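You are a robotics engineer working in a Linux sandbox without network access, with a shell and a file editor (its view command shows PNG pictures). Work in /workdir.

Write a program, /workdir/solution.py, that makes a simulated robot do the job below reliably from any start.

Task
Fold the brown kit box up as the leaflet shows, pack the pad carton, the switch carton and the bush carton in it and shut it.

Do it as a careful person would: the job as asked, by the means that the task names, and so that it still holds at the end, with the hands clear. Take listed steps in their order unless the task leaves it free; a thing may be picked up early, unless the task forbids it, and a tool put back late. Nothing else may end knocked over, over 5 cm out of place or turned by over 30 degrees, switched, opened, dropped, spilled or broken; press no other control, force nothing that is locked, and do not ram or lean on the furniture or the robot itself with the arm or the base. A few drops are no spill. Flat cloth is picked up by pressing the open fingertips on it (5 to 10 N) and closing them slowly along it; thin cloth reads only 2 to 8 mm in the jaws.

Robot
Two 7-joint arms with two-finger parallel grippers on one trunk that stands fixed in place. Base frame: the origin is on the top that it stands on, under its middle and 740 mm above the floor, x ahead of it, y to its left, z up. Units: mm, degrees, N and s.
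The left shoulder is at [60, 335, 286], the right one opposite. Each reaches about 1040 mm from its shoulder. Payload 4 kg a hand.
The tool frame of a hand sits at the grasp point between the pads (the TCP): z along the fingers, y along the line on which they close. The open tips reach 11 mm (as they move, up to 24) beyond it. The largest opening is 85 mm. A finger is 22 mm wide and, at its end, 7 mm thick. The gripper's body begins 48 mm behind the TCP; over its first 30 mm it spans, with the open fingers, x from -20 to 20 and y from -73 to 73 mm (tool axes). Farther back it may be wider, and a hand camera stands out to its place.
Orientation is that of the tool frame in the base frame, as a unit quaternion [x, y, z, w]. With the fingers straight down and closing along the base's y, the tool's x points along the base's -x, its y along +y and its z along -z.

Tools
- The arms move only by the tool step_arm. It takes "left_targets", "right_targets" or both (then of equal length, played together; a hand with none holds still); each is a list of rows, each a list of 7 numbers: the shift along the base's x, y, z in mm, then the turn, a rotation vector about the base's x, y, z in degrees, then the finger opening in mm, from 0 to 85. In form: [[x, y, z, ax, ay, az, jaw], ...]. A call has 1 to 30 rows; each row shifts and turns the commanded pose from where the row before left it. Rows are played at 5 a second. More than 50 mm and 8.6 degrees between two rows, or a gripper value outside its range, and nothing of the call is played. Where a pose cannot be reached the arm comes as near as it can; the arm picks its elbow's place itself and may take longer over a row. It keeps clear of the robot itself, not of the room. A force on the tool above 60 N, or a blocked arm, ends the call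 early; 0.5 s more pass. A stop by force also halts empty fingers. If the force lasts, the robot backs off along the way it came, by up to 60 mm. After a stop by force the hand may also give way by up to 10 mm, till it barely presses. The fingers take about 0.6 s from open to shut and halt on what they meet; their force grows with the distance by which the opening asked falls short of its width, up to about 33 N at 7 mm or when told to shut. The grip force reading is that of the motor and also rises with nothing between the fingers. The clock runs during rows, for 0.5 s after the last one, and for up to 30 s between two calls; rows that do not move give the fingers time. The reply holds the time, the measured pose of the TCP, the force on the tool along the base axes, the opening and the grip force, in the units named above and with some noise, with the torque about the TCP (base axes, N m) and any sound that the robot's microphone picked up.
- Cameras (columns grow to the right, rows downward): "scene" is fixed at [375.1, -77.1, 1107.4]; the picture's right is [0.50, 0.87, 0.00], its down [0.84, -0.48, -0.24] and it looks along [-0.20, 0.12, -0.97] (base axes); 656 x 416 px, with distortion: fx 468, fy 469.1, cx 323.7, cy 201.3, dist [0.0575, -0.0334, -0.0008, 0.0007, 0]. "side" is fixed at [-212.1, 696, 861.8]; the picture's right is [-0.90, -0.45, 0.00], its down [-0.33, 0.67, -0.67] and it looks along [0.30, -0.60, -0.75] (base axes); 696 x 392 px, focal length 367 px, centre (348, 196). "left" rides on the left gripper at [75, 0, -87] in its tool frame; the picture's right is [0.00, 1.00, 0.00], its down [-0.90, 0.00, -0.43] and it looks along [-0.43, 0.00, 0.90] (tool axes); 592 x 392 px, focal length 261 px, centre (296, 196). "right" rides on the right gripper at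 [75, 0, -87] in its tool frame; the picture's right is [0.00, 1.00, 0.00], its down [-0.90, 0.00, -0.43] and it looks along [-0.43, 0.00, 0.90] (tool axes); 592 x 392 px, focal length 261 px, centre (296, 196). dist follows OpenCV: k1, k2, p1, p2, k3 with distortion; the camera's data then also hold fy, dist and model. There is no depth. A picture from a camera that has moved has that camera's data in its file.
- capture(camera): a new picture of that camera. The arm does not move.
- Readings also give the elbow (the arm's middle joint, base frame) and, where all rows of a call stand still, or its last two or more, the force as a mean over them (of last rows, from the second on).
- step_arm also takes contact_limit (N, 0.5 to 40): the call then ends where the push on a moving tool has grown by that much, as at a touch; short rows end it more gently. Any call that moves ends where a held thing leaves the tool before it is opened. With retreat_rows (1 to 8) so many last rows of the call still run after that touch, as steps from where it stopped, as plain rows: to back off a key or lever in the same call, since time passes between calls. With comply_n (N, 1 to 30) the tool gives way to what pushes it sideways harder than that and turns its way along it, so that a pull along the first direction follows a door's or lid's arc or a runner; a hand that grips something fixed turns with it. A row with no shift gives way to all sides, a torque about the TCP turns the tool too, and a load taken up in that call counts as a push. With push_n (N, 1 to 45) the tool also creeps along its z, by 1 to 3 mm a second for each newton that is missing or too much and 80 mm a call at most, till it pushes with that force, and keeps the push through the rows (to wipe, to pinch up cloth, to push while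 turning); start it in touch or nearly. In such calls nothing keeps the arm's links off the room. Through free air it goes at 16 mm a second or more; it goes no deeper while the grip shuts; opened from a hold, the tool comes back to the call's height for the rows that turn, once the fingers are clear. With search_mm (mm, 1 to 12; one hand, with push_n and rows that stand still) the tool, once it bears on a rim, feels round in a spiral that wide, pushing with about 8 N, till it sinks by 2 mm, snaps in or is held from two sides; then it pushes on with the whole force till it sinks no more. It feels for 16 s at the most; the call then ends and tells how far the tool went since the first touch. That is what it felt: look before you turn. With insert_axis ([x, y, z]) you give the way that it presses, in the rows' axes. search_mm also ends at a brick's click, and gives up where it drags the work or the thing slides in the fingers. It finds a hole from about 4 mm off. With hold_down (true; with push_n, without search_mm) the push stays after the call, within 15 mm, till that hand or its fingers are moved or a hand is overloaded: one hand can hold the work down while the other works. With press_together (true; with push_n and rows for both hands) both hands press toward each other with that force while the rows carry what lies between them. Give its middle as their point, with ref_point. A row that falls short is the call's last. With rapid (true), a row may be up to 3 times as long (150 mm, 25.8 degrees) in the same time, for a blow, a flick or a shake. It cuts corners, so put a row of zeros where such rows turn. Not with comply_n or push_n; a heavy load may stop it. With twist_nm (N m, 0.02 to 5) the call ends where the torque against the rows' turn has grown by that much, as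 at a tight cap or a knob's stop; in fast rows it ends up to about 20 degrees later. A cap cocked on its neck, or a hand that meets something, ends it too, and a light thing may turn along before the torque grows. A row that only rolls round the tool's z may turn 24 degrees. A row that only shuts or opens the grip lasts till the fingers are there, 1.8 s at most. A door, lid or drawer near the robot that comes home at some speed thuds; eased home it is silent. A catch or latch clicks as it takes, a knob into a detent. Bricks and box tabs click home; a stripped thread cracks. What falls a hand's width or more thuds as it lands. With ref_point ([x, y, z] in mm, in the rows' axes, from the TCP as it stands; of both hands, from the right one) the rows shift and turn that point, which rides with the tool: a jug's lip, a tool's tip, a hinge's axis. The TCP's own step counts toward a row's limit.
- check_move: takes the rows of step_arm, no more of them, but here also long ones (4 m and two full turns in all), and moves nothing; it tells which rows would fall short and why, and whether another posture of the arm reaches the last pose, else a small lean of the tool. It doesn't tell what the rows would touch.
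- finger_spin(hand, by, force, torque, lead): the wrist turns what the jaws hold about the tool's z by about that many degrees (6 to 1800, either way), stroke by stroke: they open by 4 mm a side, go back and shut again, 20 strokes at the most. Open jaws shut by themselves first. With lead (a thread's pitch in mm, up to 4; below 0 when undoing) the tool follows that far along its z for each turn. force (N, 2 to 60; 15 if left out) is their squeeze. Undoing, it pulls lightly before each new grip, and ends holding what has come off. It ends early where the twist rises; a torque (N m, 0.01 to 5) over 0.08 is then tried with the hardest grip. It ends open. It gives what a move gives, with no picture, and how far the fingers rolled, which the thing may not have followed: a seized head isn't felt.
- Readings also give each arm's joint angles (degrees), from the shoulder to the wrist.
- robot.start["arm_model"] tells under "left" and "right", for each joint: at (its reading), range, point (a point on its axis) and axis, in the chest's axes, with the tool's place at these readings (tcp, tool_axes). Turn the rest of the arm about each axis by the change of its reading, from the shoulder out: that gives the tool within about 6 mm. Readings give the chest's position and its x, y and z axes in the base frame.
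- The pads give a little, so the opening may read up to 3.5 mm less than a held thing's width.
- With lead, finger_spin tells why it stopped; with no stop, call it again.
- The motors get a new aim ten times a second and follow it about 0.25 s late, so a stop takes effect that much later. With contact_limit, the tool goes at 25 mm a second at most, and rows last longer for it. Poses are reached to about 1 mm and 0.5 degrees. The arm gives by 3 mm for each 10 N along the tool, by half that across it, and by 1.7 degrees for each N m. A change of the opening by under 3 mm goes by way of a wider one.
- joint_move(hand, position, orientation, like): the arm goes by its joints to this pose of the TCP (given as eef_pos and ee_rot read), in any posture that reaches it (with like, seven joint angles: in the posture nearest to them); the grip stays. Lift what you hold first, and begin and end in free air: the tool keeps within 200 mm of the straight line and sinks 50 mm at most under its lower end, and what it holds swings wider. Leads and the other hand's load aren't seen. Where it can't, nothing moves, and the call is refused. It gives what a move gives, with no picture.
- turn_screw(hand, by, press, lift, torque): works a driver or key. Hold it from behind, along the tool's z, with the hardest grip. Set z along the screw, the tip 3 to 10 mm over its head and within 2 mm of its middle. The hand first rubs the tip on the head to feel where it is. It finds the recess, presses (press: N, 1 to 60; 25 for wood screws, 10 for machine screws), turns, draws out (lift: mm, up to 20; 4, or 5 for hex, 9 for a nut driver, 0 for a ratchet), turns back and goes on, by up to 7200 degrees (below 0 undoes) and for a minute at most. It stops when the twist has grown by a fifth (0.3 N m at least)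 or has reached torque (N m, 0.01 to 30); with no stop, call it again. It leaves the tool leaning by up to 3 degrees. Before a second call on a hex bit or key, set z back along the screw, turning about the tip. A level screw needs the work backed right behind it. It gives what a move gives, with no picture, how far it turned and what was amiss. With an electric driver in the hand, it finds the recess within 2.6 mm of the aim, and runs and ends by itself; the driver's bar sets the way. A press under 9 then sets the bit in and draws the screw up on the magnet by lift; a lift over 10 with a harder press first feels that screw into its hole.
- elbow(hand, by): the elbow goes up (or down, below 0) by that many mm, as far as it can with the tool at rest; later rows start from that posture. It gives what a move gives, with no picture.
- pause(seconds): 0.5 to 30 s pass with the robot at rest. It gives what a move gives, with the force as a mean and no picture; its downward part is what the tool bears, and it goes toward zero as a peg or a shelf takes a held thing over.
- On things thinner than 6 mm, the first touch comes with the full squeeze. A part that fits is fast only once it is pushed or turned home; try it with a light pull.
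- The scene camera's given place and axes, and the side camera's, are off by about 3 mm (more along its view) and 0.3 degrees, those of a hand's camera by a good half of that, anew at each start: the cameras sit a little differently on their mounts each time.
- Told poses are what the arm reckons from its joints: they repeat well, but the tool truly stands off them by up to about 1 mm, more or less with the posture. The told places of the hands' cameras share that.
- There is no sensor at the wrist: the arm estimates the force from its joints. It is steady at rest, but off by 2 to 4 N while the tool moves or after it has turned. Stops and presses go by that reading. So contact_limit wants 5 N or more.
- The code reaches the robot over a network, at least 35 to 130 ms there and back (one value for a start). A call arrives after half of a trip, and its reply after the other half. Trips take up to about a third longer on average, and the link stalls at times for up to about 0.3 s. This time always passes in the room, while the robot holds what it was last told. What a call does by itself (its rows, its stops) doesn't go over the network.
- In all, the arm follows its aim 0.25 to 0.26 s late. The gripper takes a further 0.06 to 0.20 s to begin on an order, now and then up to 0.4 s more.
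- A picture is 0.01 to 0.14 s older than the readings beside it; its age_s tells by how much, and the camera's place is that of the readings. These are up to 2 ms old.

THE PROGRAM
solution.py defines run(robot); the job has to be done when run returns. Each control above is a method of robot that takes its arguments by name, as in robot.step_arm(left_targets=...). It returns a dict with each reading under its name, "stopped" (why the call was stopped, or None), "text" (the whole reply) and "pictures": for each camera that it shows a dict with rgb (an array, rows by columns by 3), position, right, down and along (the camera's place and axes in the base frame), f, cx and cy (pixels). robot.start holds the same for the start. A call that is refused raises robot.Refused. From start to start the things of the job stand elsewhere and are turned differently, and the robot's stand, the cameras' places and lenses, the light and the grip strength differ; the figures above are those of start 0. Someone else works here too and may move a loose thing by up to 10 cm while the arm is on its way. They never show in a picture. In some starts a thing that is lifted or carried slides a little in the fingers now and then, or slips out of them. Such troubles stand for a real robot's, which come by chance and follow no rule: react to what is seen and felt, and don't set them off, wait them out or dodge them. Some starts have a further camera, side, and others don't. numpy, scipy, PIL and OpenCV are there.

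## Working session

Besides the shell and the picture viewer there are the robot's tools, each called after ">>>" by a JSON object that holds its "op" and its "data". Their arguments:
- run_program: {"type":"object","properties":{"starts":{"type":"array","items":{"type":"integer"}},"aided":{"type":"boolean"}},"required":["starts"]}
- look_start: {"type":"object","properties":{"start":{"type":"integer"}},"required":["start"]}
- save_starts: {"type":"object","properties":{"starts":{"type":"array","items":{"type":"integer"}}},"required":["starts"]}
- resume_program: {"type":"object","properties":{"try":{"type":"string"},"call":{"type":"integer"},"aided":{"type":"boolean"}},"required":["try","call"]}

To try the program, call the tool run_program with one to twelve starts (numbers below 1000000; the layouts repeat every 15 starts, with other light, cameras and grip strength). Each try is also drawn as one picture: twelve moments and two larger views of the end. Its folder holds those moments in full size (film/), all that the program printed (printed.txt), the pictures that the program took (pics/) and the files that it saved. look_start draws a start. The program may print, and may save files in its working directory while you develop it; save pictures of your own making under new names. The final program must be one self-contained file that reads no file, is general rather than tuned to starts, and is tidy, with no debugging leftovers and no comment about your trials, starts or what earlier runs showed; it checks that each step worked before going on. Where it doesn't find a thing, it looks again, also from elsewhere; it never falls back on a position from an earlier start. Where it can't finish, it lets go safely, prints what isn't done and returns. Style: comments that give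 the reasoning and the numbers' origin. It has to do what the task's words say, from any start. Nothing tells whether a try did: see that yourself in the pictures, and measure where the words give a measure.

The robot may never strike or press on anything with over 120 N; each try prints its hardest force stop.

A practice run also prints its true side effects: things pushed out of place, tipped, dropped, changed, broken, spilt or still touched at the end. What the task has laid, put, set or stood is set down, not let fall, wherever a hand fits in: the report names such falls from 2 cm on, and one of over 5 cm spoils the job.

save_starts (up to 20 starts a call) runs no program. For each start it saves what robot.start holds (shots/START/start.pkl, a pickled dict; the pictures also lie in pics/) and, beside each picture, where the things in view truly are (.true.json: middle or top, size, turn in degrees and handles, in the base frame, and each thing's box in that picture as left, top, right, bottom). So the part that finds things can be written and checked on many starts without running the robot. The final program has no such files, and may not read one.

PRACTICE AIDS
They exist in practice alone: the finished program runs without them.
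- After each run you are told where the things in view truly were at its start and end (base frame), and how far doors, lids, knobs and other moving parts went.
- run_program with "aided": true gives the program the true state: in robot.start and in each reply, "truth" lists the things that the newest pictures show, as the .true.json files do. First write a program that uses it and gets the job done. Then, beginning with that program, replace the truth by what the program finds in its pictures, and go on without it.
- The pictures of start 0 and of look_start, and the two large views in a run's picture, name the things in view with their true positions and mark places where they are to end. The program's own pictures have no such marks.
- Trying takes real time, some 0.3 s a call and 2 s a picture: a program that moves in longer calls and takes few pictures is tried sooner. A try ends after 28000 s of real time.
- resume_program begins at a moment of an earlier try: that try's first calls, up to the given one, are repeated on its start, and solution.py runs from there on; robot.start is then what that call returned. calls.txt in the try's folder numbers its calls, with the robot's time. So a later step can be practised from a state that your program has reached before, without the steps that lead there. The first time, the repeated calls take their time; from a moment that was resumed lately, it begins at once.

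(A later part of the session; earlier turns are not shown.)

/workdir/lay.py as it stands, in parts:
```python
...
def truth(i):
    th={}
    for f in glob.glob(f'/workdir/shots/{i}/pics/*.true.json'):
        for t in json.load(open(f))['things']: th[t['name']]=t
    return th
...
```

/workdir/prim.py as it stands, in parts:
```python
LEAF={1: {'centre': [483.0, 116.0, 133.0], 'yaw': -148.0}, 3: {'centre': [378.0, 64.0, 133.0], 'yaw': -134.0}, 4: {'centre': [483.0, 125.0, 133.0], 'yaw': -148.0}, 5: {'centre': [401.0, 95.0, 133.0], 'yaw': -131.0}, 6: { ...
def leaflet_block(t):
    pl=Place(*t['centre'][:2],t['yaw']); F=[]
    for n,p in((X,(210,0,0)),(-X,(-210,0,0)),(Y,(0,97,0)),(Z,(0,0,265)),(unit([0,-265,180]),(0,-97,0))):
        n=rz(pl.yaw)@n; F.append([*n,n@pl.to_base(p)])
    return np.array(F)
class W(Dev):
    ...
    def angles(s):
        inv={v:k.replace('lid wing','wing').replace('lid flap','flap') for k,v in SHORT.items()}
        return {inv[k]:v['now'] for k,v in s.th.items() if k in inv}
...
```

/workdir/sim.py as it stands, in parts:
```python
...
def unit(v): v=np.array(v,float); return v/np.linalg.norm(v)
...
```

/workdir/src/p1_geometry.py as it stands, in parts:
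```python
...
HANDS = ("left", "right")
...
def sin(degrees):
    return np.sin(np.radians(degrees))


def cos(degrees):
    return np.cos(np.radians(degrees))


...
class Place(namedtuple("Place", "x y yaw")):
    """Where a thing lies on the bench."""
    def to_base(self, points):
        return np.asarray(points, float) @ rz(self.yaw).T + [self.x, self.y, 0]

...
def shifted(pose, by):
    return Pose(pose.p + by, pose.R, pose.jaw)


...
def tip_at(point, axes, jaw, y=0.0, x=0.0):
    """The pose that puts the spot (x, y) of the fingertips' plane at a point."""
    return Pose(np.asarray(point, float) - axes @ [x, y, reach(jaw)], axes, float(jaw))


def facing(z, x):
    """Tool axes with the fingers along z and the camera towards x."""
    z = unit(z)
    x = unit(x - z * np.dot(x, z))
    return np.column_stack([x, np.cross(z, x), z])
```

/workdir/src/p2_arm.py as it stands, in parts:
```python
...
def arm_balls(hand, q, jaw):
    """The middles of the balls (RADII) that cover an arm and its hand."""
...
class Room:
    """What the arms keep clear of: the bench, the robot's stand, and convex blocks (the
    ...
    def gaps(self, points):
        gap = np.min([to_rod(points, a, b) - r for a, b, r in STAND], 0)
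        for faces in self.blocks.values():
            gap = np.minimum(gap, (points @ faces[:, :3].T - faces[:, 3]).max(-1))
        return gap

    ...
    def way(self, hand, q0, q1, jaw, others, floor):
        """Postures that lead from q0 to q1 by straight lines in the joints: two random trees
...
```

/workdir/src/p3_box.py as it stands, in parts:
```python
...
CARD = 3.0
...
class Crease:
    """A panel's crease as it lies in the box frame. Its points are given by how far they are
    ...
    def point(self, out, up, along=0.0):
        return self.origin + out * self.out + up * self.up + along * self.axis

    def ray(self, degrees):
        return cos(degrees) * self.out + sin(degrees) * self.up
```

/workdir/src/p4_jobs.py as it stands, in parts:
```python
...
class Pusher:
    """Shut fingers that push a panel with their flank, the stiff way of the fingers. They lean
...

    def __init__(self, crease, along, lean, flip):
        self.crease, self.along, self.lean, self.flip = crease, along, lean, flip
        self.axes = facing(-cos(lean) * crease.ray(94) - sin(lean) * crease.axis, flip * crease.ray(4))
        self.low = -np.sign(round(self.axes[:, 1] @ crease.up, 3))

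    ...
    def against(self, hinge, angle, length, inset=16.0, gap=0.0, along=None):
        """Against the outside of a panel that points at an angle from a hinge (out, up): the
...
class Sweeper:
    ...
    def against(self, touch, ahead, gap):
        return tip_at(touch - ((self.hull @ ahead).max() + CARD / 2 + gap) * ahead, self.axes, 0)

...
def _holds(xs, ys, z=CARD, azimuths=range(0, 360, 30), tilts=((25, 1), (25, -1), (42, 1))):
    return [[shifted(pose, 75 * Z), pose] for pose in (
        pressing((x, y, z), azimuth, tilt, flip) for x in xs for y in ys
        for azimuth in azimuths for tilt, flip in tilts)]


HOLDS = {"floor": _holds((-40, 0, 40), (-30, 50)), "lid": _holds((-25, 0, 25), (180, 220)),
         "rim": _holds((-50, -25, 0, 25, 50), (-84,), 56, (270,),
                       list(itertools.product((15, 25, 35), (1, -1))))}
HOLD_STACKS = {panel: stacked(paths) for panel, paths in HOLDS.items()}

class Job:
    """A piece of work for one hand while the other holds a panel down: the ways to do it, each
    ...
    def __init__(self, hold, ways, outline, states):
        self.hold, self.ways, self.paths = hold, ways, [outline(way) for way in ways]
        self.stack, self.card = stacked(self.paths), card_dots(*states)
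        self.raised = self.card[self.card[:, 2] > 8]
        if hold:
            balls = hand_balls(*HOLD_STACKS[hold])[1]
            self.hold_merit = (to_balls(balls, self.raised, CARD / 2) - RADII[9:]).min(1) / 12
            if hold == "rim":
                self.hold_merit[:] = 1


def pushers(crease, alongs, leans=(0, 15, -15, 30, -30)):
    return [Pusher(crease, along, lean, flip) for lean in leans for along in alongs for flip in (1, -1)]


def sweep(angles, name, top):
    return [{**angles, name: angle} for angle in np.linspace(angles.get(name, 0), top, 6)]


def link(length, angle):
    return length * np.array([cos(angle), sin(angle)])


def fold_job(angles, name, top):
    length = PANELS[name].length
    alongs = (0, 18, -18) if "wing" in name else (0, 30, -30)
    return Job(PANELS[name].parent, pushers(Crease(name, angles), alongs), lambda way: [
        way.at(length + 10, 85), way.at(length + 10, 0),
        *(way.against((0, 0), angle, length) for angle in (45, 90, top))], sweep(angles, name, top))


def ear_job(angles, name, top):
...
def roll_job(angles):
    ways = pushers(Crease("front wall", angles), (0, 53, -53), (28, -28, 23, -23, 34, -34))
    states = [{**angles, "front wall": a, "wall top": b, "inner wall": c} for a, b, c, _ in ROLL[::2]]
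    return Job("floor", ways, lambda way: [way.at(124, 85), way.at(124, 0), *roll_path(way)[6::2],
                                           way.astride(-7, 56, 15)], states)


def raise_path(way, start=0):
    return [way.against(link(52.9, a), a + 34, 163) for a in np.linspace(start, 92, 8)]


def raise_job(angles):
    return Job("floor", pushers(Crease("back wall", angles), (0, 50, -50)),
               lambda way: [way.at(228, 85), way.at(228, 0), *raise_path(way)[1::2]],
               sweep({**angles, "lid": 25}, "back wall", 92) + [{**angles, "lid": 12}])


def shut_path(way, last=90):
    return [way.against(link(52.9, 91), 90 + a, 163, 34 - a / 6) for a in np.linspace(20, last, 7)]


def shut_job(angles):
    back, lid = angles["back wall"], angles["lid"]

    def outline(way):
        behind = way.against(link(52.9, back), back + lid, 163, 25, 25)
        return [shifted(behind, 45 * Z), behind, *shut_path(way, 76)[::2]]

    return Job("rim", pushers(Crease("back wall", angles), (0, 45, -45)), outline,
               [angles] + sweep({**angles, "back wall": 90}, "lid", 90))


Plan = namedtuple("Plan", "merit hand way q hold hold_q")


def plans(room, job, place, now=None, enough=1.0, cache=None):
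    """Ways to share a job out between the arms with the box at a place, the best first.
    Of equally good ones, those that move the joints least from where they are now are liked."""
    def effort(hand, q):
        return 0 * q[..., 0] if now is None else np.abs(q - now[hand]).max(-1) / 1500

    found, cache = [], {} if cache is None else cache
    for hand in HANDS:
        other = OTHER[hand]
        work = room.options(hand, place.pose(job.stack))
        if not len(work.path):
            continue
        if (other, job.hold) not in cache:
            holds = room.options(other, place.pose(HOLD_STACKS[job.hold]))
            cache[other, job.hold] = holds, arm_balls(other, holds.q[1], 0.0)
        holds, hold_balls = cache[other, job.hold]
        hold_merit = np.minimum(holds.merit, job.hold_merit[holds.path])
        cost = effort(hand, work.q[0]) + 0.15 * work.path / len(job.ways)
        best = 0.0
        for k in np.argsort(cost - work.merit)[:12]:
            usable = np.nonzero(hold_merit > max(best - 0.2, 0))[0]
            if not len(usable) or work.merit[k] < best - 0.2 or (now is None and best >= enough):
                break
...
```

```bash
cd /workdir && cat prim.py src/x_dev.py e.py build l2 sh t1.py
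```

```text
LEAF={1: {'centre': [483.0, 116.0, 133.0], 'yaw': -148.0}, 3: {'centre': [378.0, 64.0, 133.0], 'yaw': -134.0}, 4: {'centre': [483.0, 125.0, 133.0], 'yaw': -148.0}, 5: {'centre': [401.0, 95.0, 133.0], 'yaw': -131.0}, 6: {'centre': [380.0, 61.0, 133.0], 'yaw': -147.0}, 7: {'centre': [503.0, 133.0, 133.0], 'yaw': -126.0}, 11: {'centre': [502.0, 101.0, 133.0], 'yaw': -133.0}, 14: {'centre': [407.0, 44.0, 133.0], 'yaw': -152.0}}
def leaflet_block(t):
    pl=Place(*t['centre'][:2],t['yaw']); F=[]
    for n,p in((X,(210,0,0)),(-X,(-210,0,0)),(Y,(0,97,0)),(Z,(0,0,265)),(unit([0,-265,180]),(0,-97,0))):
        n=rz(pl.yaw)@n; F.append([*n,n@pl.to_base(p)])
    return np.array(F)
class W(Dev):
    def init(s,lay=None,keep=False):
        if lay:
            s.th['leaflet']=LEAF[lay%15]
            for h in HANDS:
                if s.told[h].p[2]<100 and not keep: s.play(h,[shifted(s.told[h],110*Z)],mm=25); s.resync(h)
            s.look('scene','side'); s.setbox()
        s.room.blocks['leaflet']=leaflet_block(s.th['leaflet']); s.holder=None
        n=X if abs(s.box.yaw)<60 else unit([-1,1,0]); s.room.blocks['wall']=np.array([[*n,-440 if n[1]==0 else -465]])
        for h in HANDS*(not keep): s.play(h,[s.told[h]._replace(jaw=0)],jaw=30)
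    @property
    def angles(s):
        inv={v:k.replace('lid wing','wing').replace('lid flap','flap') for k,v in SHORT.items()}
        return {inv[k]:v['now'] for k,v in s.th.items() if k in inv}
    def things(s):
        p=card_dots(s.angles,above=15)
        return [(s.box.to_base(p),4.)] if len(p) else []
    def clear(s,h):
        if s.holder==h: s.resync(h); s.holder=None
        z=s.told[h].p[2]
        if z<110: s.play(h,[shifted(s.told[h],(115-z)*Z)],mm=20)
    def park(s,h,avoid=()):
        s.clear(h); q0=s.joints(h)
        Q=np.array([q0]+[[a,b,0,c,0,(np.sign(q0[5]) or 1)*e,q0[6]] for a in range(-150,151,15) for b in(-30,-10,10) for c in(50,80) for e in(40,90)])
        g=np.minimum(s.room.clearance(h,Q,0.,[s.balls(OTHER[h]),*avoid],60),40); k=np.argmax(g-.01*np.abs(Q-q0).max(1))
        if k: _,_,p,R=forward(h,Q[k]); s.travel(h,Pose(p,R,0.),Q[k],s.things())
    def press(s,h,contact,F):
        s.play(h,[shifted(contact,3*Z)],mm=20,rest=1); bias=s.force(h); give=compliance(h,s.joints(h))@(-F*Z); give*=min(1,27/norm(give))
        s.play(h,[shifted(contact,give-Z)],mm=7,rest=1); s.holder=h; s.give=give; s.show(h,'hold')
    def engage(s,job):
        P=plans(s.room,job,s.box,{h:s.joints(h) for h in HANDS})
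        if not P: raise Trouble('no plan')
        p=P[0]; w=p.hand; o=OTHER[w]; log('plan',round(p.merit,2),w,p.way,p.hold,p.q.round().tolist(),p.hold_q.round().tolist()); s.clear(w)
        above,contact=map(s.box.pose,HOLDS[job.hold][p.hold])
        if s.holder!=o or s.held!=(job.hold,p.hold) or np.abs(p.hold_q-s.joints(o)).max()>25:
            s.clear(o); tr,_=s.room.rehearse(o,p.hold_q,[above,contact])
            s.park(w,[(arm_balls(o,x,0.),RADII) for x in(tr[0],tr[-1])]); s.travel(o,above,p.hold_q,s.things()); s.press(o,contact,32); s.held=(job.hold,p.hold)
        s.travel(w,s.box.pose(job.paths[p.way][0]),p.q,s.things()); s.see(w); return w,job.ways[p.way]
    def see(s,*c): s.look(*c); s.setbox()
    def lift(s,w,P,L,N=14,e=50):
        c=P.crease; B=rz(s.box.yaw)
        s.go(w,[P.at(L+7,4)],mm=25); bias=s.force(w); s.go(w,[P.at(L+7,-3.5),P.at(L-2,-3.5)],mm=5); C=compliance(w,s.joints(w))
        for _ in range(3):
            s.play(w,[s.told[w]._replace(p=s.measured(w).p+C@B@(-N*c.out-2*Z)-B@c.out)],rest=1)
            if (s.force(w)-bias)@B@c.out>.8*N: break
        s.show(w,'pre'); p0=s.measured(w).p
        s.play(w,[s.told[w]._replace(p=p0+B@(L*(c.ray(t)-c.out)-c.out)+C@B@(-N*c.ray(t)+200/L*c.ray(t+90))) for t in np.linspace(0,e,7)[1:]],mm=30); s.show(w,'arc'); s.look(w)
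        s.play(w,[s.told[w]._replace(p=s.measured(w).p+B@c.out*(L*(1-cos(e))+12))],mm=15); s.see(w)
    def fold(s,name,L,top,N=14,wait=4.5,alongs=(0,30,-30)):
        w,P=s.engage(fold_job(s.angles,name,L,top,alongs)); c=P.crease; B=rz(s.box.yaw); o=OTHER[w]
        for _ in range(3):
            if L*sin(s.angles.get(name,0))>6: break
            s.lift(w,P,L,N)
        a=s.angles.get(name,0)
        over=lambda a0:[P.on_edge(L,t) for t in np.arange(a0,90,10)]+[P.on_face(L-16,t) for t in np.linspace(90,top,int((top-90)/10)+2)]
        s.go(w,[P.on_edge(L,a,12)],mm=15); s.go(w,over(a),'top',mm=8+L/8)
        if wait: s.wait(wait); s.look(w)
        b=.625*top-12
        s.go(w,[P.on_face(L-16,t) for t in np.arange(top-15,90,-15)]+[P.on_edge(L,t,5) for t in np.linspace(90,min(b,90),4)],mm=20); s.play(w,[shifted(s.told[w],B@c.out*5+25*Z)],mm=20); s.clear(w); s.see(w)
    def ear(s,name,top=152,nudge=True):
        w,P=s.engage(ear_job(s.angles,name,top)); a=s.angles[name]
        s.go(w,[P.at(a,10)],mm=20); s.go(w,[P.at(t) for t in np.linspace(a,top,12)],'top',mm=20); s.wait(4.5); s.look(w); s.go(w,[P.at(t) for t in(120,100,75,60)],mm=20); s.look(w)
        if nudge: s.go(w,P.nudge(),mm=15)
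        s.clear(w); s.see(w)
    def edge(s):
        R,t=frames(s.angles)['inner wall']; e=R@[0,-200.5,1.5]+t-[0,-86.5,1.5]; return atan2(e[2],-e[1]),norm(e)
    def roll(s,alongs=(-53,)):
        w,P=s.engage(roll_job(s.angles,alongs))
        Q=min((Pusher(Crease('wall top',{}),-P.along,l*P.lean,-P.flip) for l in(1,-1)),key=lambda q:norm(turn_between(q.axes,P.at(0,0,1).R)))
        for _ in range(3):
            if s.edge()[0]>8: break
            s.lift(w,Q,60.9)
        a,c=s.edge(); P.along*=.4; c-=3; s.go(w,[P.rise(a,c+10)],mm=15)
        s.go(w,[P.rise(t,np.interp(t,[a,a+25,80],[c-4,c-9,c-11])) for t in np.linspace(a,85,9)],'rise',w,mm=20)
        P.along=0
        for p in P.roll()+P.tuck():
            if not s.go(w,[p],'tuck',w,mm=5,contact_limit=25): return
        s.go(w,[P.at(-88,22,-1,12)],'home',w); s.go(w,[P.at(-90,14,-1,12)],'home',w); s.go(w,[P.at(-90,4,-1,12)],'home',w); s.go(w,[P.at(-60,15,-1,12),P.at(-60,90,-1,4)],'up',w+' scene side',mm=15)
def run(robot):
    try: d=W(robot); exp(d)
    except Trouble as e: log('TROUBLE',e)
LOG=open('log.txt','w')
def log(*a): print(*a,file=LOG); LOG.flush()
SHORT={'right side':'sideR','left side':'sideL','right front ear':'fearR','left front ear':'fearL','right back ear':'bearR','left back ear':'bearL','front wall':'front','wall top':'top','inner wall':'inner','back wall':'back','lid':'lid','lid flap':'flap','left lid wing':'wingL','right lid wing':'wingR'}
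class Dev(Arms):
    def __init__(s,robot):
        super().__init__(robot,Room()); s.th={}; s.last={}; s.truth(robot.start)
        if 'brown kit box' not in s.th: s.look('scene','left','right')
        s.setbox()
    def play(s,h,*a,**k):
        ok=super().play(h,*a,**k)
        import pickle; pickle.dump((h,tuple(s.told[h]),{k:v for k,v in s.reply.items() if k not in('pictures','truth')}),open('data.pkl','ab')); return ok
    def truth(s,r):
        t=r.get('truth') or []
        if isinstance(t,dict): t=t['things']
        for x in t: s.th[SHORT.get(x['name'][14:],x['name'])]=x
    def setbox(s):
        b=s.th['brown kit box']; s.box=Place(*b['centre'][:2],b['yaw'])
    def look(s,*cams):
        for c in cams: s.truth(s.robot.capture(camera=c))
        a={k:v['now'] for k,v in s.th.items() if 'now' in v}; b=s.th['brown kit box']
        log('    ->',' '.join(f'{k}={v:.0f}' for k,v in a.items() if abs(v-s.last.get(k,0))>1),'box',*[int(x) for x in b['centre']],b['yaw'],b['tilt']); s.last.update({k:v for k,v in a.items() if abs(v-s.last.get(k,0))>1})
    def show(s,h,tag=''):
        r=s.reply; B=rz(s.box.yaw)
        extra=[l for l in r['text'].split('\n') if not l.startswith(('left_','right_','chest','time_s','left joints','right joints','stops so'))]
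        log(tag,'t%.0f'%r['time_s'],h[0],'err',np.round(B.T@(s.measured(h).p-s.told[h].p),1).tolist(),'F',np.round(B.T@s.force(h)).astype(int).tolist(),'w',r[h+'_width'],'/%.0f'%s.told[h].jaw,*extra)
    def go(s,h,P,tag=None,look=None,**kw):
        ok=s.play(h,[s.box.pose(p) for p in P],**kw)
        if tag is not None or not ok: s.show(h,tag)
        if look: s.look(*look.split())
        return ok
def exp(d):
    d.init(19,keep=True); w='left'; P=Roller(0,-28,-1); A=P.at(0,0,-1,5).R; s=-np.sign(A[2,1]); k=np.sign(A[0,1])*s
    def at(u,y,z,jaw,yaw): return tip_at((u,y,z),rz(k*yaw)@A,jaw,s*(jaw/2+7),11)
    for p in [at(-15,-70,30,0,0),at(-15,-80,24,0,0),at(-15,-87,16,0,0),at(-15,-90,9,0,0),at(-15,-88,23,0,0),at(-15,-88,23,85,0),at(-15,-88,23,85,15)]+[at(-15,-88,z,85,15) for z in(11,5,-1)]:
        d.go(w,[p],'tuck',w,mm=6,jaw=10)
    d.go(w,[at(-15,-84,24,85,12),at(-15,-60,30,85,0),at(-15,-60,90,85,0)],'up',w+' side')
#!/bin/bash
cd /workdir; cat src/p*.py "$@" > solution.py
#!/bin/bash
/workdir/lg $1 | cut -c1-220 | sed -E 's/box -?[0-9]+ .*//; s/ w 0.0 \/0//; s/^(plan [^[]*).*/\1/' | grep -v '^ *-> *$' | tr -d '\n' | sed -E 's/ +/ /g; s/(plan|tuck|rise|home)/\n\1/g; s/, /,/g'
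#!/usr/bin/env python3
import sys,glob
from vis import *
# usage: sh pattern slice cols scale [run-from-end]
d=sorted(glob.glob('/workdir/runs/*'))[-int(sys.argv[5]) if len(sys.argv)>5 else -1]
fs=[f for f in sorted(glob.glob(d+'/pics/*'+sys.argv[1]+'*.png')) if '000_' not in f]
fs=[fs[i] for i in eval('np.r_[np.arange(len(fs))['+sys.argv[2]+']]')];k=float(sys.argv[4]);ims=[]
for f in fs:
    im=cv2.resize(cv2.imread(f),None,fx=k,fy=k,interpolation=cv2.INTER_CUBIC if k>1 else cv2.INTER_AREA);cv2.putText(im,f.split('/')[-1][:-4],(3,14),0,.5,(255,0,255),1);ims.append(im)
sheet(ims,int(sys.argv[3]),'/workdir/tmp/a.jpg')
import glob,sys,time
for f in sorted(glob.glob('src/p[1-4]*.py')): exec(open(f).read())
src=open('prim.py').read(); exec(src[:src.index('class W')])
A={}; J=[]
def add(j,**k): J.append(j); A.update({n.replace('_',' '):v for n,v in k.items()})
for s in HANDS: add(fold_job(A,s+' side',160),**{s+' side':89,s+' front ear':-30,s+' back ear':-30})
for s in HANDS: add(ear_job(A,s+' front ear',150),**{s+' front ear':84})
add(roll_job(A),front_wall=90,wall_top=90,inner_wall=90)
for s in HANDS: add(ear_job(A,s+' back ear',150),**{s+' back ear':84})
for s in HANDS: add(fold_job(A,s+' wing',160),**{s+' wing':92})
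add(fold_job(A,'flap',170),flap=97); add(raise_job(A),back_wall=51,lid=14); add(shut_job(A))
if __name__=='__main__':
  room=Room(); room.blocks['l']=leaflet_block(LEAF[4]); room.blocks['w']=np.array([[*unit([-1,1,0]),-465]])
  for yaw in(120,135,150,165):
    for t in(540,600,660):
        out=[]
        for n in(-20,40,100):
            pl=Place((t-n)*.7071,(t+n)*.7071,yaw); cache={}; r=''
            for j in J[5:]:
                P=plans(room,j,pl,cache=cache) if room.gaps(pl.to_base(j.raised)).min()>0 else None
                r+='x' if P is None else '.' if not P else str(int(max(p.merit for p in P)*9))
            out.append(r)
        print(yaw,t,*out)
```

View /workdir/start0/pics/000_scene.png

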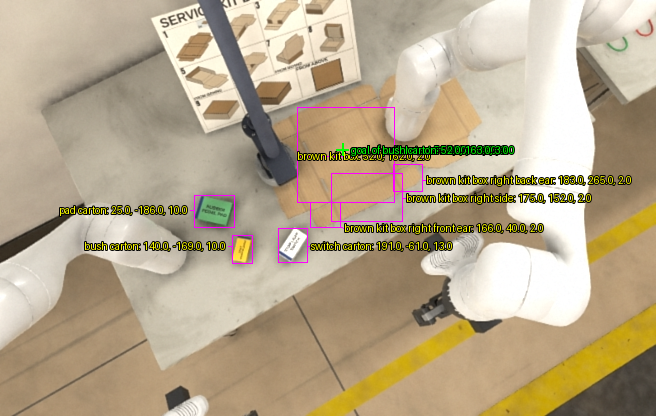

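```bash
cd /workdir && cat t2.py maps.py vis.py lay.py lg; ls runs | tail -8; ls tmp; ls runs/030*; python3 maps.py 0 2 8 19 3 7
```

```text
import glob,pickle
for f in sorted(glob.glob('src/p[12]*.py')): exec(open(f).read())
A=[];b=[]
for fn in sorted(glob.glob('runs/*/data.pkl')):
    f=open(fn,'rb');D=[]
    try:
        while 1: D.append(pickle.load(f))
    except EOFError: pass
    bias={}
    for h,t,r in D:
        q=np.array(r[h+'_joint angles']); e=np.array(r[h+'_eef_pos'])-t[0]; F=np.array(r[h+'_wrist_force'])
        if norm(e)<.8: bias[h]=F; continue
        if h not in bias or r['stopped'] or 'push' in r['text'] or 'hold' in r['text']: continue
        F=F-bias[h]
        if norm(F)<5 or t[2]>1 or (h=='right' and F[2]>25 and e[2]<12): continue
        J=(forward(h,q+.01*np.eye(7))[2]-forward(h,q)[2]).T/np.radians(.01); tt=J*(J.T@F)/1e6; z=t[1][:,2]
        A.append(np.c_[tt[:,:4].sum(1),tt[:,4:].sum(1),F-z*(z@F),z*(z@F)]); b+=list(e)
A=np.vstack(A); c=np.linalg.lstsq(A,b,rcond=None)[0]; print(c,len(b)//3,np.std(A@c-b)); print(np.c_[(A@c).reshape(-1,3),np.reshape(b,(-1,3))].round(1)[::2])
from vis import *
import glob,sys
ims=[]
for i in map(int,sys.argv[1:]):
    c=load(glob.glob(f'shots/{i}/pics/*scene.png')[0])
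    im=rect(c,(1100,1000,0),(0,-4,0),(-4,0,0),440,380)
    for x in range(-400,1100,200):
        for y in range(-600,1000,200): cv2.circle(im,((1000-y)//4,(1100-x)//4),2 if x or y else 4,(0,0,255),-1)
    for y in(330,-330): cv2.circle(im,((1000-y)//4,(1100-60)//4),12,(255,0,0),1)
    cv2.putText(im,str(i),(5,20),0,.7,(0,0,255),2); ims.append(im)
sheet(ims,4,'tmp/a.jpg')
import numpy as np,cv2,json
def proj(c,P):
    d=np.asarray(P,float)-np.array(c['position']);z=d@np.array(c['along'])
    x=d@np.array(c['right'])/z;y=d@np.array(c['down'])/z
    if c.get('dist') is not None:
        k1,k2,p1,p2,k3=c['dist'];r2=np.minimum(x*x+y*y,1.5);k=1+k1*r2+k2*r2**2+k3*r2**3
        x,y=x*k+2*p1*x*y+p2*(r2+2*x*x),y*k+p1*(r2+2*y*y)+2*p2*x*y
    o=np.stack([c['f']*x+c['cx'],c.get('fy',c['f'])*y+c['cy']],-1)
    o[z<=0]=-1e4
    return o
def load(f):
    c=json.load(open(f.replace('.png','.json')));c['rgb']=cv2.imread(f)[...,::-1].copy();return c
def rect(c,org,ex,ey,w,h):
    j,i=np.meshgrid(np.arange(w),np.arange(h))
    P=np.array(org,float)+j[...,None]*np.array(ex)+i[...,None]*np.array(ey)
    uv=proj(c,P).astype(np.float32)
    return cv2.remap(c['rgb'],uv[...,0],uv[...,1],cv2.INTER_CUBIC)[...,::-1].copy()
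def sheet(ims,n,out):
    ims=list(ims);h=max(i.shape[0] for i in ims);w=max(i.shape[1] for i in ims)
    ims=[cv2.copyMakeBorder(i,0,h-i.shape[0],0,w-i.shape[1],0) for i in ims]
    while len(ims)%n: ims.append(ims[0]*0)
    cv2.imwrite(out,np.vstack([np.hstack(ims[i:i+n]) for i in range(0,len(ims),n)]))
import json,glob,os,sys,pickle,numpy as np
def truth(i):
    th={}
    for f in glob.glob(f'/workdir/shots/{i}/pics/*.true.json'):
        for t in json.load(open(f))['things']: th[t['name']]=t
    return th
if __name__=='__main__':
  for i in map(int,sys.argv[1:]):
    if not os.path.exists(f'/workdir/shots/{i}'): continue
    th=truth(i); s=pickle.load(open(f'/workdir/shots/{i}/start.pkl','rb'))
    b=th['brown kit box']; a=np.radians(b['yaw']); c=np.array(b['centre'][:2])
    M=np.array([[np.cos(a),np.sin(a)],[-np.sin(a),np.cos(a)]])
    f=lambda p:np.round(M@(np.array(p[:2])-c)).astype(int).tolist()
    print(i,i%15,'c',c,b['yaw'],b['size'][:2],'|',[f(th[k+' carton']['centre']) if k+' carton' in th else None for k in('pad','switch','bush')], (f(th['leaflet']['centre']),round(th['leaflet']['yaw']-np.degrees(a))%360) if 'leaflet' in th else '','side' in s['pictures'])
#!/bin/bash
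cat $(ls -d /workdir/runs/* | tail -${1:-1} | head -1)/log.txt | sed -E "s/'[a-z ]+': -?0\.[0-4],? ?//g"
023_start19
024_start19
025_start19
026_start19
027_start19
028_start19
029_start19
030_start19
a.jpg
all_scene.jpg
all_side.jpg
s.png
s0.png
calls.txt
data.pkl
film
film.png
log.txt
pics
printed.txt
solution.py
```

View /workdir/tmp/a.jpg

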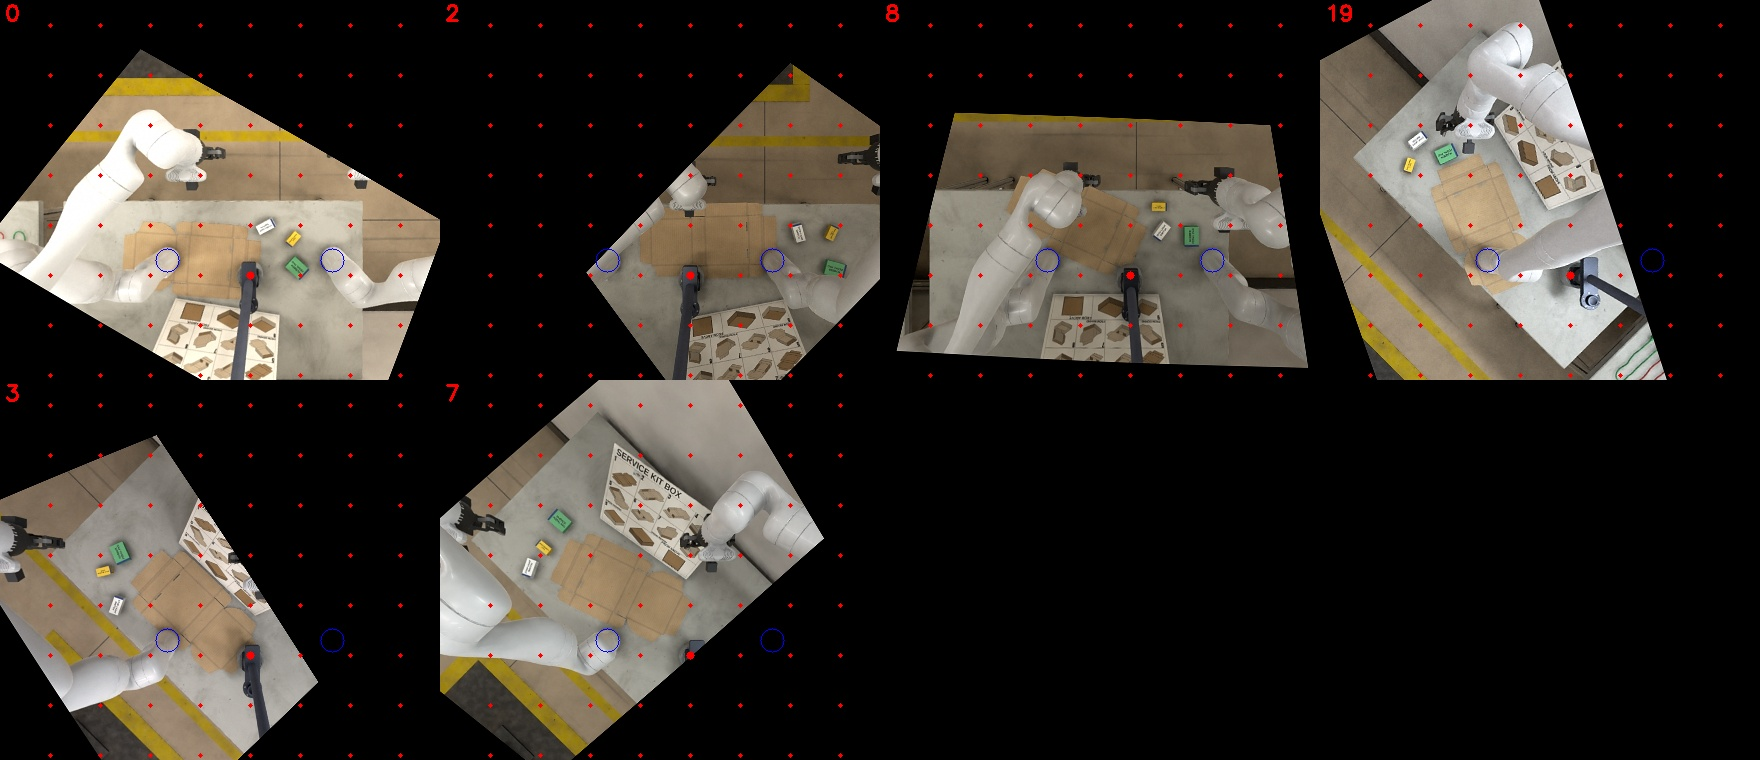

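View /workdir/runs/030_start19/film.png

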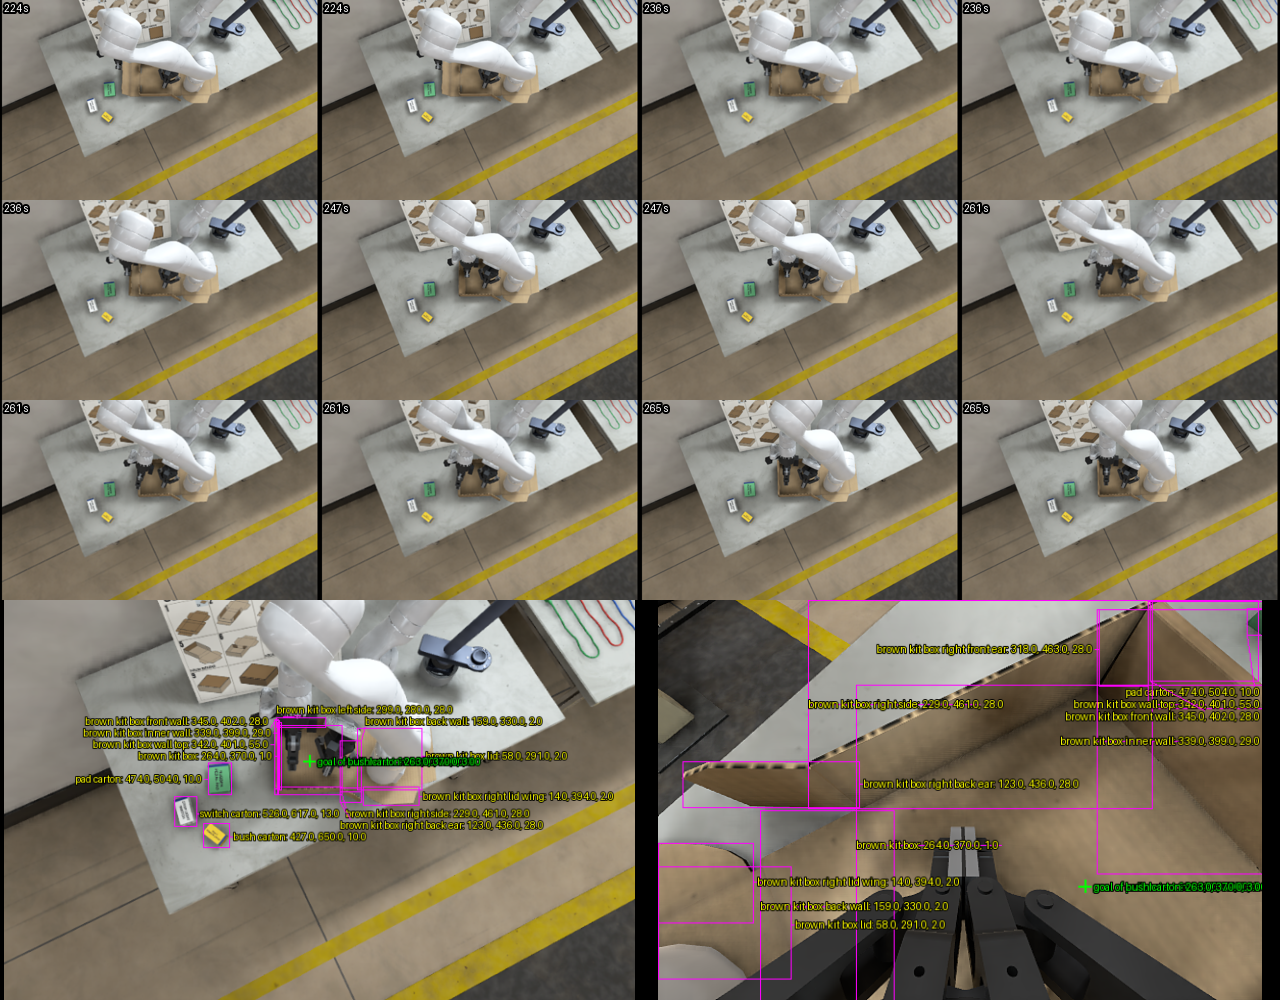

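```bash
cd /workdir
python3 - <<'E'
import re
s=open('src/p4_jobs.py').read()
a=s.index('def raise_path'); b=s.index('Plan = namedtuple')
s=s[:a]+'''def raise_job(angles):
    return Job("floor", pushers(Crease("back wall", angles), (0, 40, -40)), lambda way: [
        way.at(245, 85), way.at(245, 0), *(way.against((0, 0), a, 216, 22) for a in (30, 60, 95))],
        sweep(angles, "back wall", 92))


class Shutter:
    """The hand behind the lid. It leans back and opens along the box, so that one finger can
    keep the lid down while the other stands behind the back wall."""

    def __init__(self, crease, lean, flip):
        self.crease = crease
        z = -cos(lean) * crease.ray(60) - sin(lean) * crease.axis
        self.axes, self.flip = facing(z, flip * np.cross(crease.ray(150), z)), flip

    def at(self, spot, jaw=0, edge=7):
        """The front finger's tip at a spot (out, up): its outer edge, or its inner one (0)."""
        return tip_at(self.crease.point(*spot), self.axes, jaw, self.flip * (jaw / 2 + edge),
                      -11 * np.sign(round(self.axes[2, 0], 3)))

    def on_lid(self, lid, distance, jaw=0):
        spot = link(52.9, 90) + link(distance, 90 + lid) + link(CARD / 2, lid)
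        return self.at(spot, jaw, 7 if lid < 60 else 0)

    def behind(self, angle, gap=0):
        return self.at(link(216, angle) + (gap + 4, -20))

    def swing(self, start):
        return [self.behind(a) for a in np.linspace(start, 92, 5)] + [
            self.on_lid(lid, distance) for lid, distance in ((15, 135), (30, 120), (45, 100), (66, 80))]


def shut_job(angles):
    crease, start = Crease("back wall", angles), angles["back wall"] + 0.75 * angles["lid"]
    ways = [Shutter(crease, lean, flip) for lean in (0, 12, -12, 24, -24) for flip in (1, -1)]
    return Job("front", ways, lambda way: [
        shifted(way.behind(start, 20), 70 * Z), *way.swing(start)[::2], way.on_lid(90, 74, 85)],
        [angles] + sweep({**angles, "back wall": 90}, "lid", 90))


'''+s[b:]
a=s.index('HOLDS = {'); b=s.index('HOLD_STACKS =')
s=s[:a]+'''TUCKERS = [Pusher(Crease("front wall", {}), 0, lean, flip, stand)
           for lean in (0, 15, -15, 30, -30) for stand in (72, 60, 48) for flip in (1, -1)]
HOLDS = {"floor": _holds((-40, 0, 40), (-30, 50)), "lid": _holds((-25, 0, 25), (180, 220)),
         "front": [[way.at(20, 110), way.at(3, 30), way.at(-14, 75)] for way in TUCKERS]}
'''+s[b:]
s=s.replace('''    def __init__(self, crease, along, lean, flip):
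        self.crease, self.along, self.lean, self.flip = crease, along, lean, flip
        self.axes = facing(-cos(lean) * crease.ray(94) - sin(lean) * crease.axis, flip * crease.ray(4))
''','''    def __init__(self, crease, along, lean, flip, stand=94):
        self.crease, self.along, self.lean, self.flip = crease, along, lean, flip
        self.axes = facing(-cos(lean) * crease.ray(stand) - sin(lean) * crease.axis,
                           flip * crease.ray(stand - 90))
''').replace('hold == "rim"','hold == "front"').replace("arm_balls(other, holds.q[1], 0.0)","arm_balls(other, holds.q[-1], 0.0)")
open('src/p4_jobs.py','w').write(s)
E
cat > t1.py <<'E'
import glob,sys,time,pickle
for f in sorted(glob.glob('src/p[1-4]*.py')): exec(open(f).read())
src=open('prim.py').read(); exec(src[:src.index('class W')])
A={}; J=[]
def add(j,**k): J.append(j); A.update({n.replace('_',' '):v for n,v in k.items()})
for s in HANDS: add(fold_job(A,s+' side',160),**{s+' side':89,s+' front ear':-30,s+' back ear':-30})
for s in HANDS: add(ear_job(A,s+' front ear',150),**{s+' front ear':84})
add(roll_job(A),front_wall=90,wall_top=90,inner_wall=90)
for s in HANDS: add(ear_job(A,s+' back ear',150),**{s+' back ear':84})
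for s in HANDS: add(fold_job(A,s+' wing',165),**{s+' wing':95})
add(fold_job(A,'flap',115),flap=65); add(raise_job(A),back_wall=51,lid=4); add(shut_job(A))
if __name__=='__main__':
  room=Room(); B=sys.argv[1]=='B'
  if B: room.blocks['l']=leaflet_block(LEAF[4]); room.blocks['w']=np.array([[*unit([-1,1,0]),-465]])
  else: room.blocks['l']=leaflet_block({'centre':[-200,90,0],'yaw':80}); room.blocks['w']=np.array([[*X,-440]])
  t0=time.time()
  for yaw in(range(45,226,30) if B else (-45,-30,-15,0,15,30)):
    for t in((480,560,640,720) if B else (-160,-100,-40,20,80)):
        out=[]
        for n in((-40,40,120,200) if B else (190,215,240)):
            pl=Place((t-n)*.7071,(t+n)*.7071,yaw) if B else Place(n,t,yaw); cache={}; r=''
            for j in J:
                P=plans(room,j,pl,cache=cache) if room.gaps(pl.to_base(j.card)).min()>0 else None
                r+='x' if P is None else '.' if not P else str(int(max(p.merit for p in P)*9))
            out.append(r if set(r)!={'x'} else '-')
        print(yaw,t,*out)
  print(time.time()-t0)
E
(OMP_NUM_THREADS=1 python3 t1.py B > tmp/B.txt & OMP_NUM_THREADS=1 python3 t1.py A > tmp/A.txt; wait); cat tmp/B.txt tmp/A.txt; python3 -c "
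from lay import *
for i in (0,2,8,9,10,12,13): print(i,truth(i).get('leaflet'))" | cut -c1-150
```

```text
45 480 xxxxx78.599. xxxx..744599 67972.811199 .215.08...99
45 560 xxxxx88.6992 879806853699 1492327...99 .382.56...69
45 640 xxxxx0736674 .392..5...59 ..1........9 ...........9
45 720 xxxx........ ............ ............ ............
75 480 - - - x4972.6.5569
75 560 xxxxxxxxxx73 xxxxxxxx5873 .998738.667. .373..3...3.
75 640 xxxxx97.796. .5.859..69.. ........66.. ............
75 720 x.......77.. ........77.. ............ ............
105 480 xxxxxxxxxxx3 - - -
105 560 xxxxxxxxxxx1 xxxxxxxxxxx. xxxxxxxxxxx. xxxxxxxx27..
105 640 x9.96809607. xxxxxxxxxx.. xxxxxxxxxxx. ........66..
105 720 .9994..967.. ........68.. ........67.. ........45..
135 480 xxxxxxxxxxx9 xxxxxxxxx679 - -
135 560 xxxxxxxxxxx9 xxxxxxxxx919 xxxxxxxxxxx. xxxxxxxxxxx.
135 640 xxxxxxxx79.9 899989.579.9 xxxxxxxxxxx3 xxxxxxxxxxx.
135 720 xxxxxxxx59.. 49998..869.. .......958.. .......35...
165 480 - xxxxxxxxxxx9 xxxxxxxxx7.9 -
165 560 xxxxxxxxxxx9 xxxxxxxxxxx9 99998824.9.9 xxxxxxxxxxx6
165 640 xxxxxxxxxxx9 xxxxxxxxxxx8 99998..609.. 69998..949..
165 720 xxxxxxxxxxx. xxxxxxxxxxx. 1.111..588.. .......870..
195 480 xxxxxxxxxxx. xxxxxxxxxxx4 xxxxxxxxxxx9 xxxxxxx590.9
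195 560 xxxxxxxxxxx. xxxxxxxxxxx8 xxxxxxxxxxx9 98998..894.8
195 640 xxxxxxxxxxx. xxxxxxxxxxx9 xxxxxxxxxxx7 95998..698..
195 720 xxxxxxxxxxx. xxxxxxxxxxx. xxxxxxxxxx.. .......988..
225 480 xxxxxxxxxxx. xxxxxxxxxxx1 xxxxxxxxxxx9 6.9.82797.49
225 560 xxxxxxxxxxx. xxxxxxxxxxx4 xxxxxxxxxxx9 9.9882998249
225 640 xxxxxxxxxxx. xxxxxxxxxxx. xxxxxxxxxxx. 9......9.6..
225 720 xxxxxxxxxxx. xxxxxxxxxxx. xxxxxxxxxx.. .......5.5..
19.102191925048828
-45 -160 xxxxx689799. xxxxx889799. xxxx.889998.
-45 -100 08.965786991 69187889699. 79596889799.
-45 -40 xxx9.4686981 x9.927696980 89.977896991
-45 20 xxxxx558597. xxxxx669599. x90934895984
-45 80 xxxxx568597. xxxxx4795990 xxxx27895996
-30 -160 xxxxx689797. xxxxx589797. xxxx7788797.
-30 -100 .7.8.778799. .8493778799. 48897888798.
-30 -40 x9.90878697. 39.95873699. 39095785699.
-30 20 xxx9x761698. x9.93764697. 99.963886970
-30 80 xxxxx366597. xxx963785991 994973885997
-15 -160 xxxxx.886970 xxxxx4896975 xxxxx7897979
-15 -100 .8397.68797. .87983787973 197997887978
-15 -40 x61975787980 .80986786974 .86998886979
-15 20 x8.9777.6974 08.987726988 29.997866989
-15 80 xxx9726.8999 x9.9747.9999 98.9878.9999
0 -160 xxxxx2805879 xxx983815979 x6.986846989
0 -100 xxxx7.795879 58898.896879 696982896989
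0 -40 x76941466878 .77962686889 .88975886989
0 20 xxxxxxxxxxx5 xxxxxxxx6889 .85968836999
0 80 - xxxxxxxx2886 xxxxxxxx5999
15 -160 xxxxxxxx32xx xxxxxxxx348. 96.9848.5983
15 -100 xxxxxxxx43xx x6597.84565. 98998084588.
15 -40 xxxxxxxxxx1. xxxxxxxxxx3. 79996.896580
15 20 xxxxxxxxxxx. xxxxxxxxxxx. xxxxxxxxxxx2
15 80 xxxxxxxxxxx. xxxxxxxxxxx. xxxxxxxxxxx0
30 -160 xxxxxxxxxxx5 xxxxxxxxxxx4 xxxxxxxxxxx0
30 -100 - - xxxxxxxx27x4
30 -40 - xxxxxxxxxx1. x8995.816.1.
30 20 xxxxxxxxxxx. xxxxxxxxxxx. xxxxxxxxxxx.
30 80 xxxxxxxxxxx. xxxxxxxxxxx. xxxxxxxxxxx.
73.87739443778992
0 None
2 None
8 None
9 None
10 None
12 None
13 None
```

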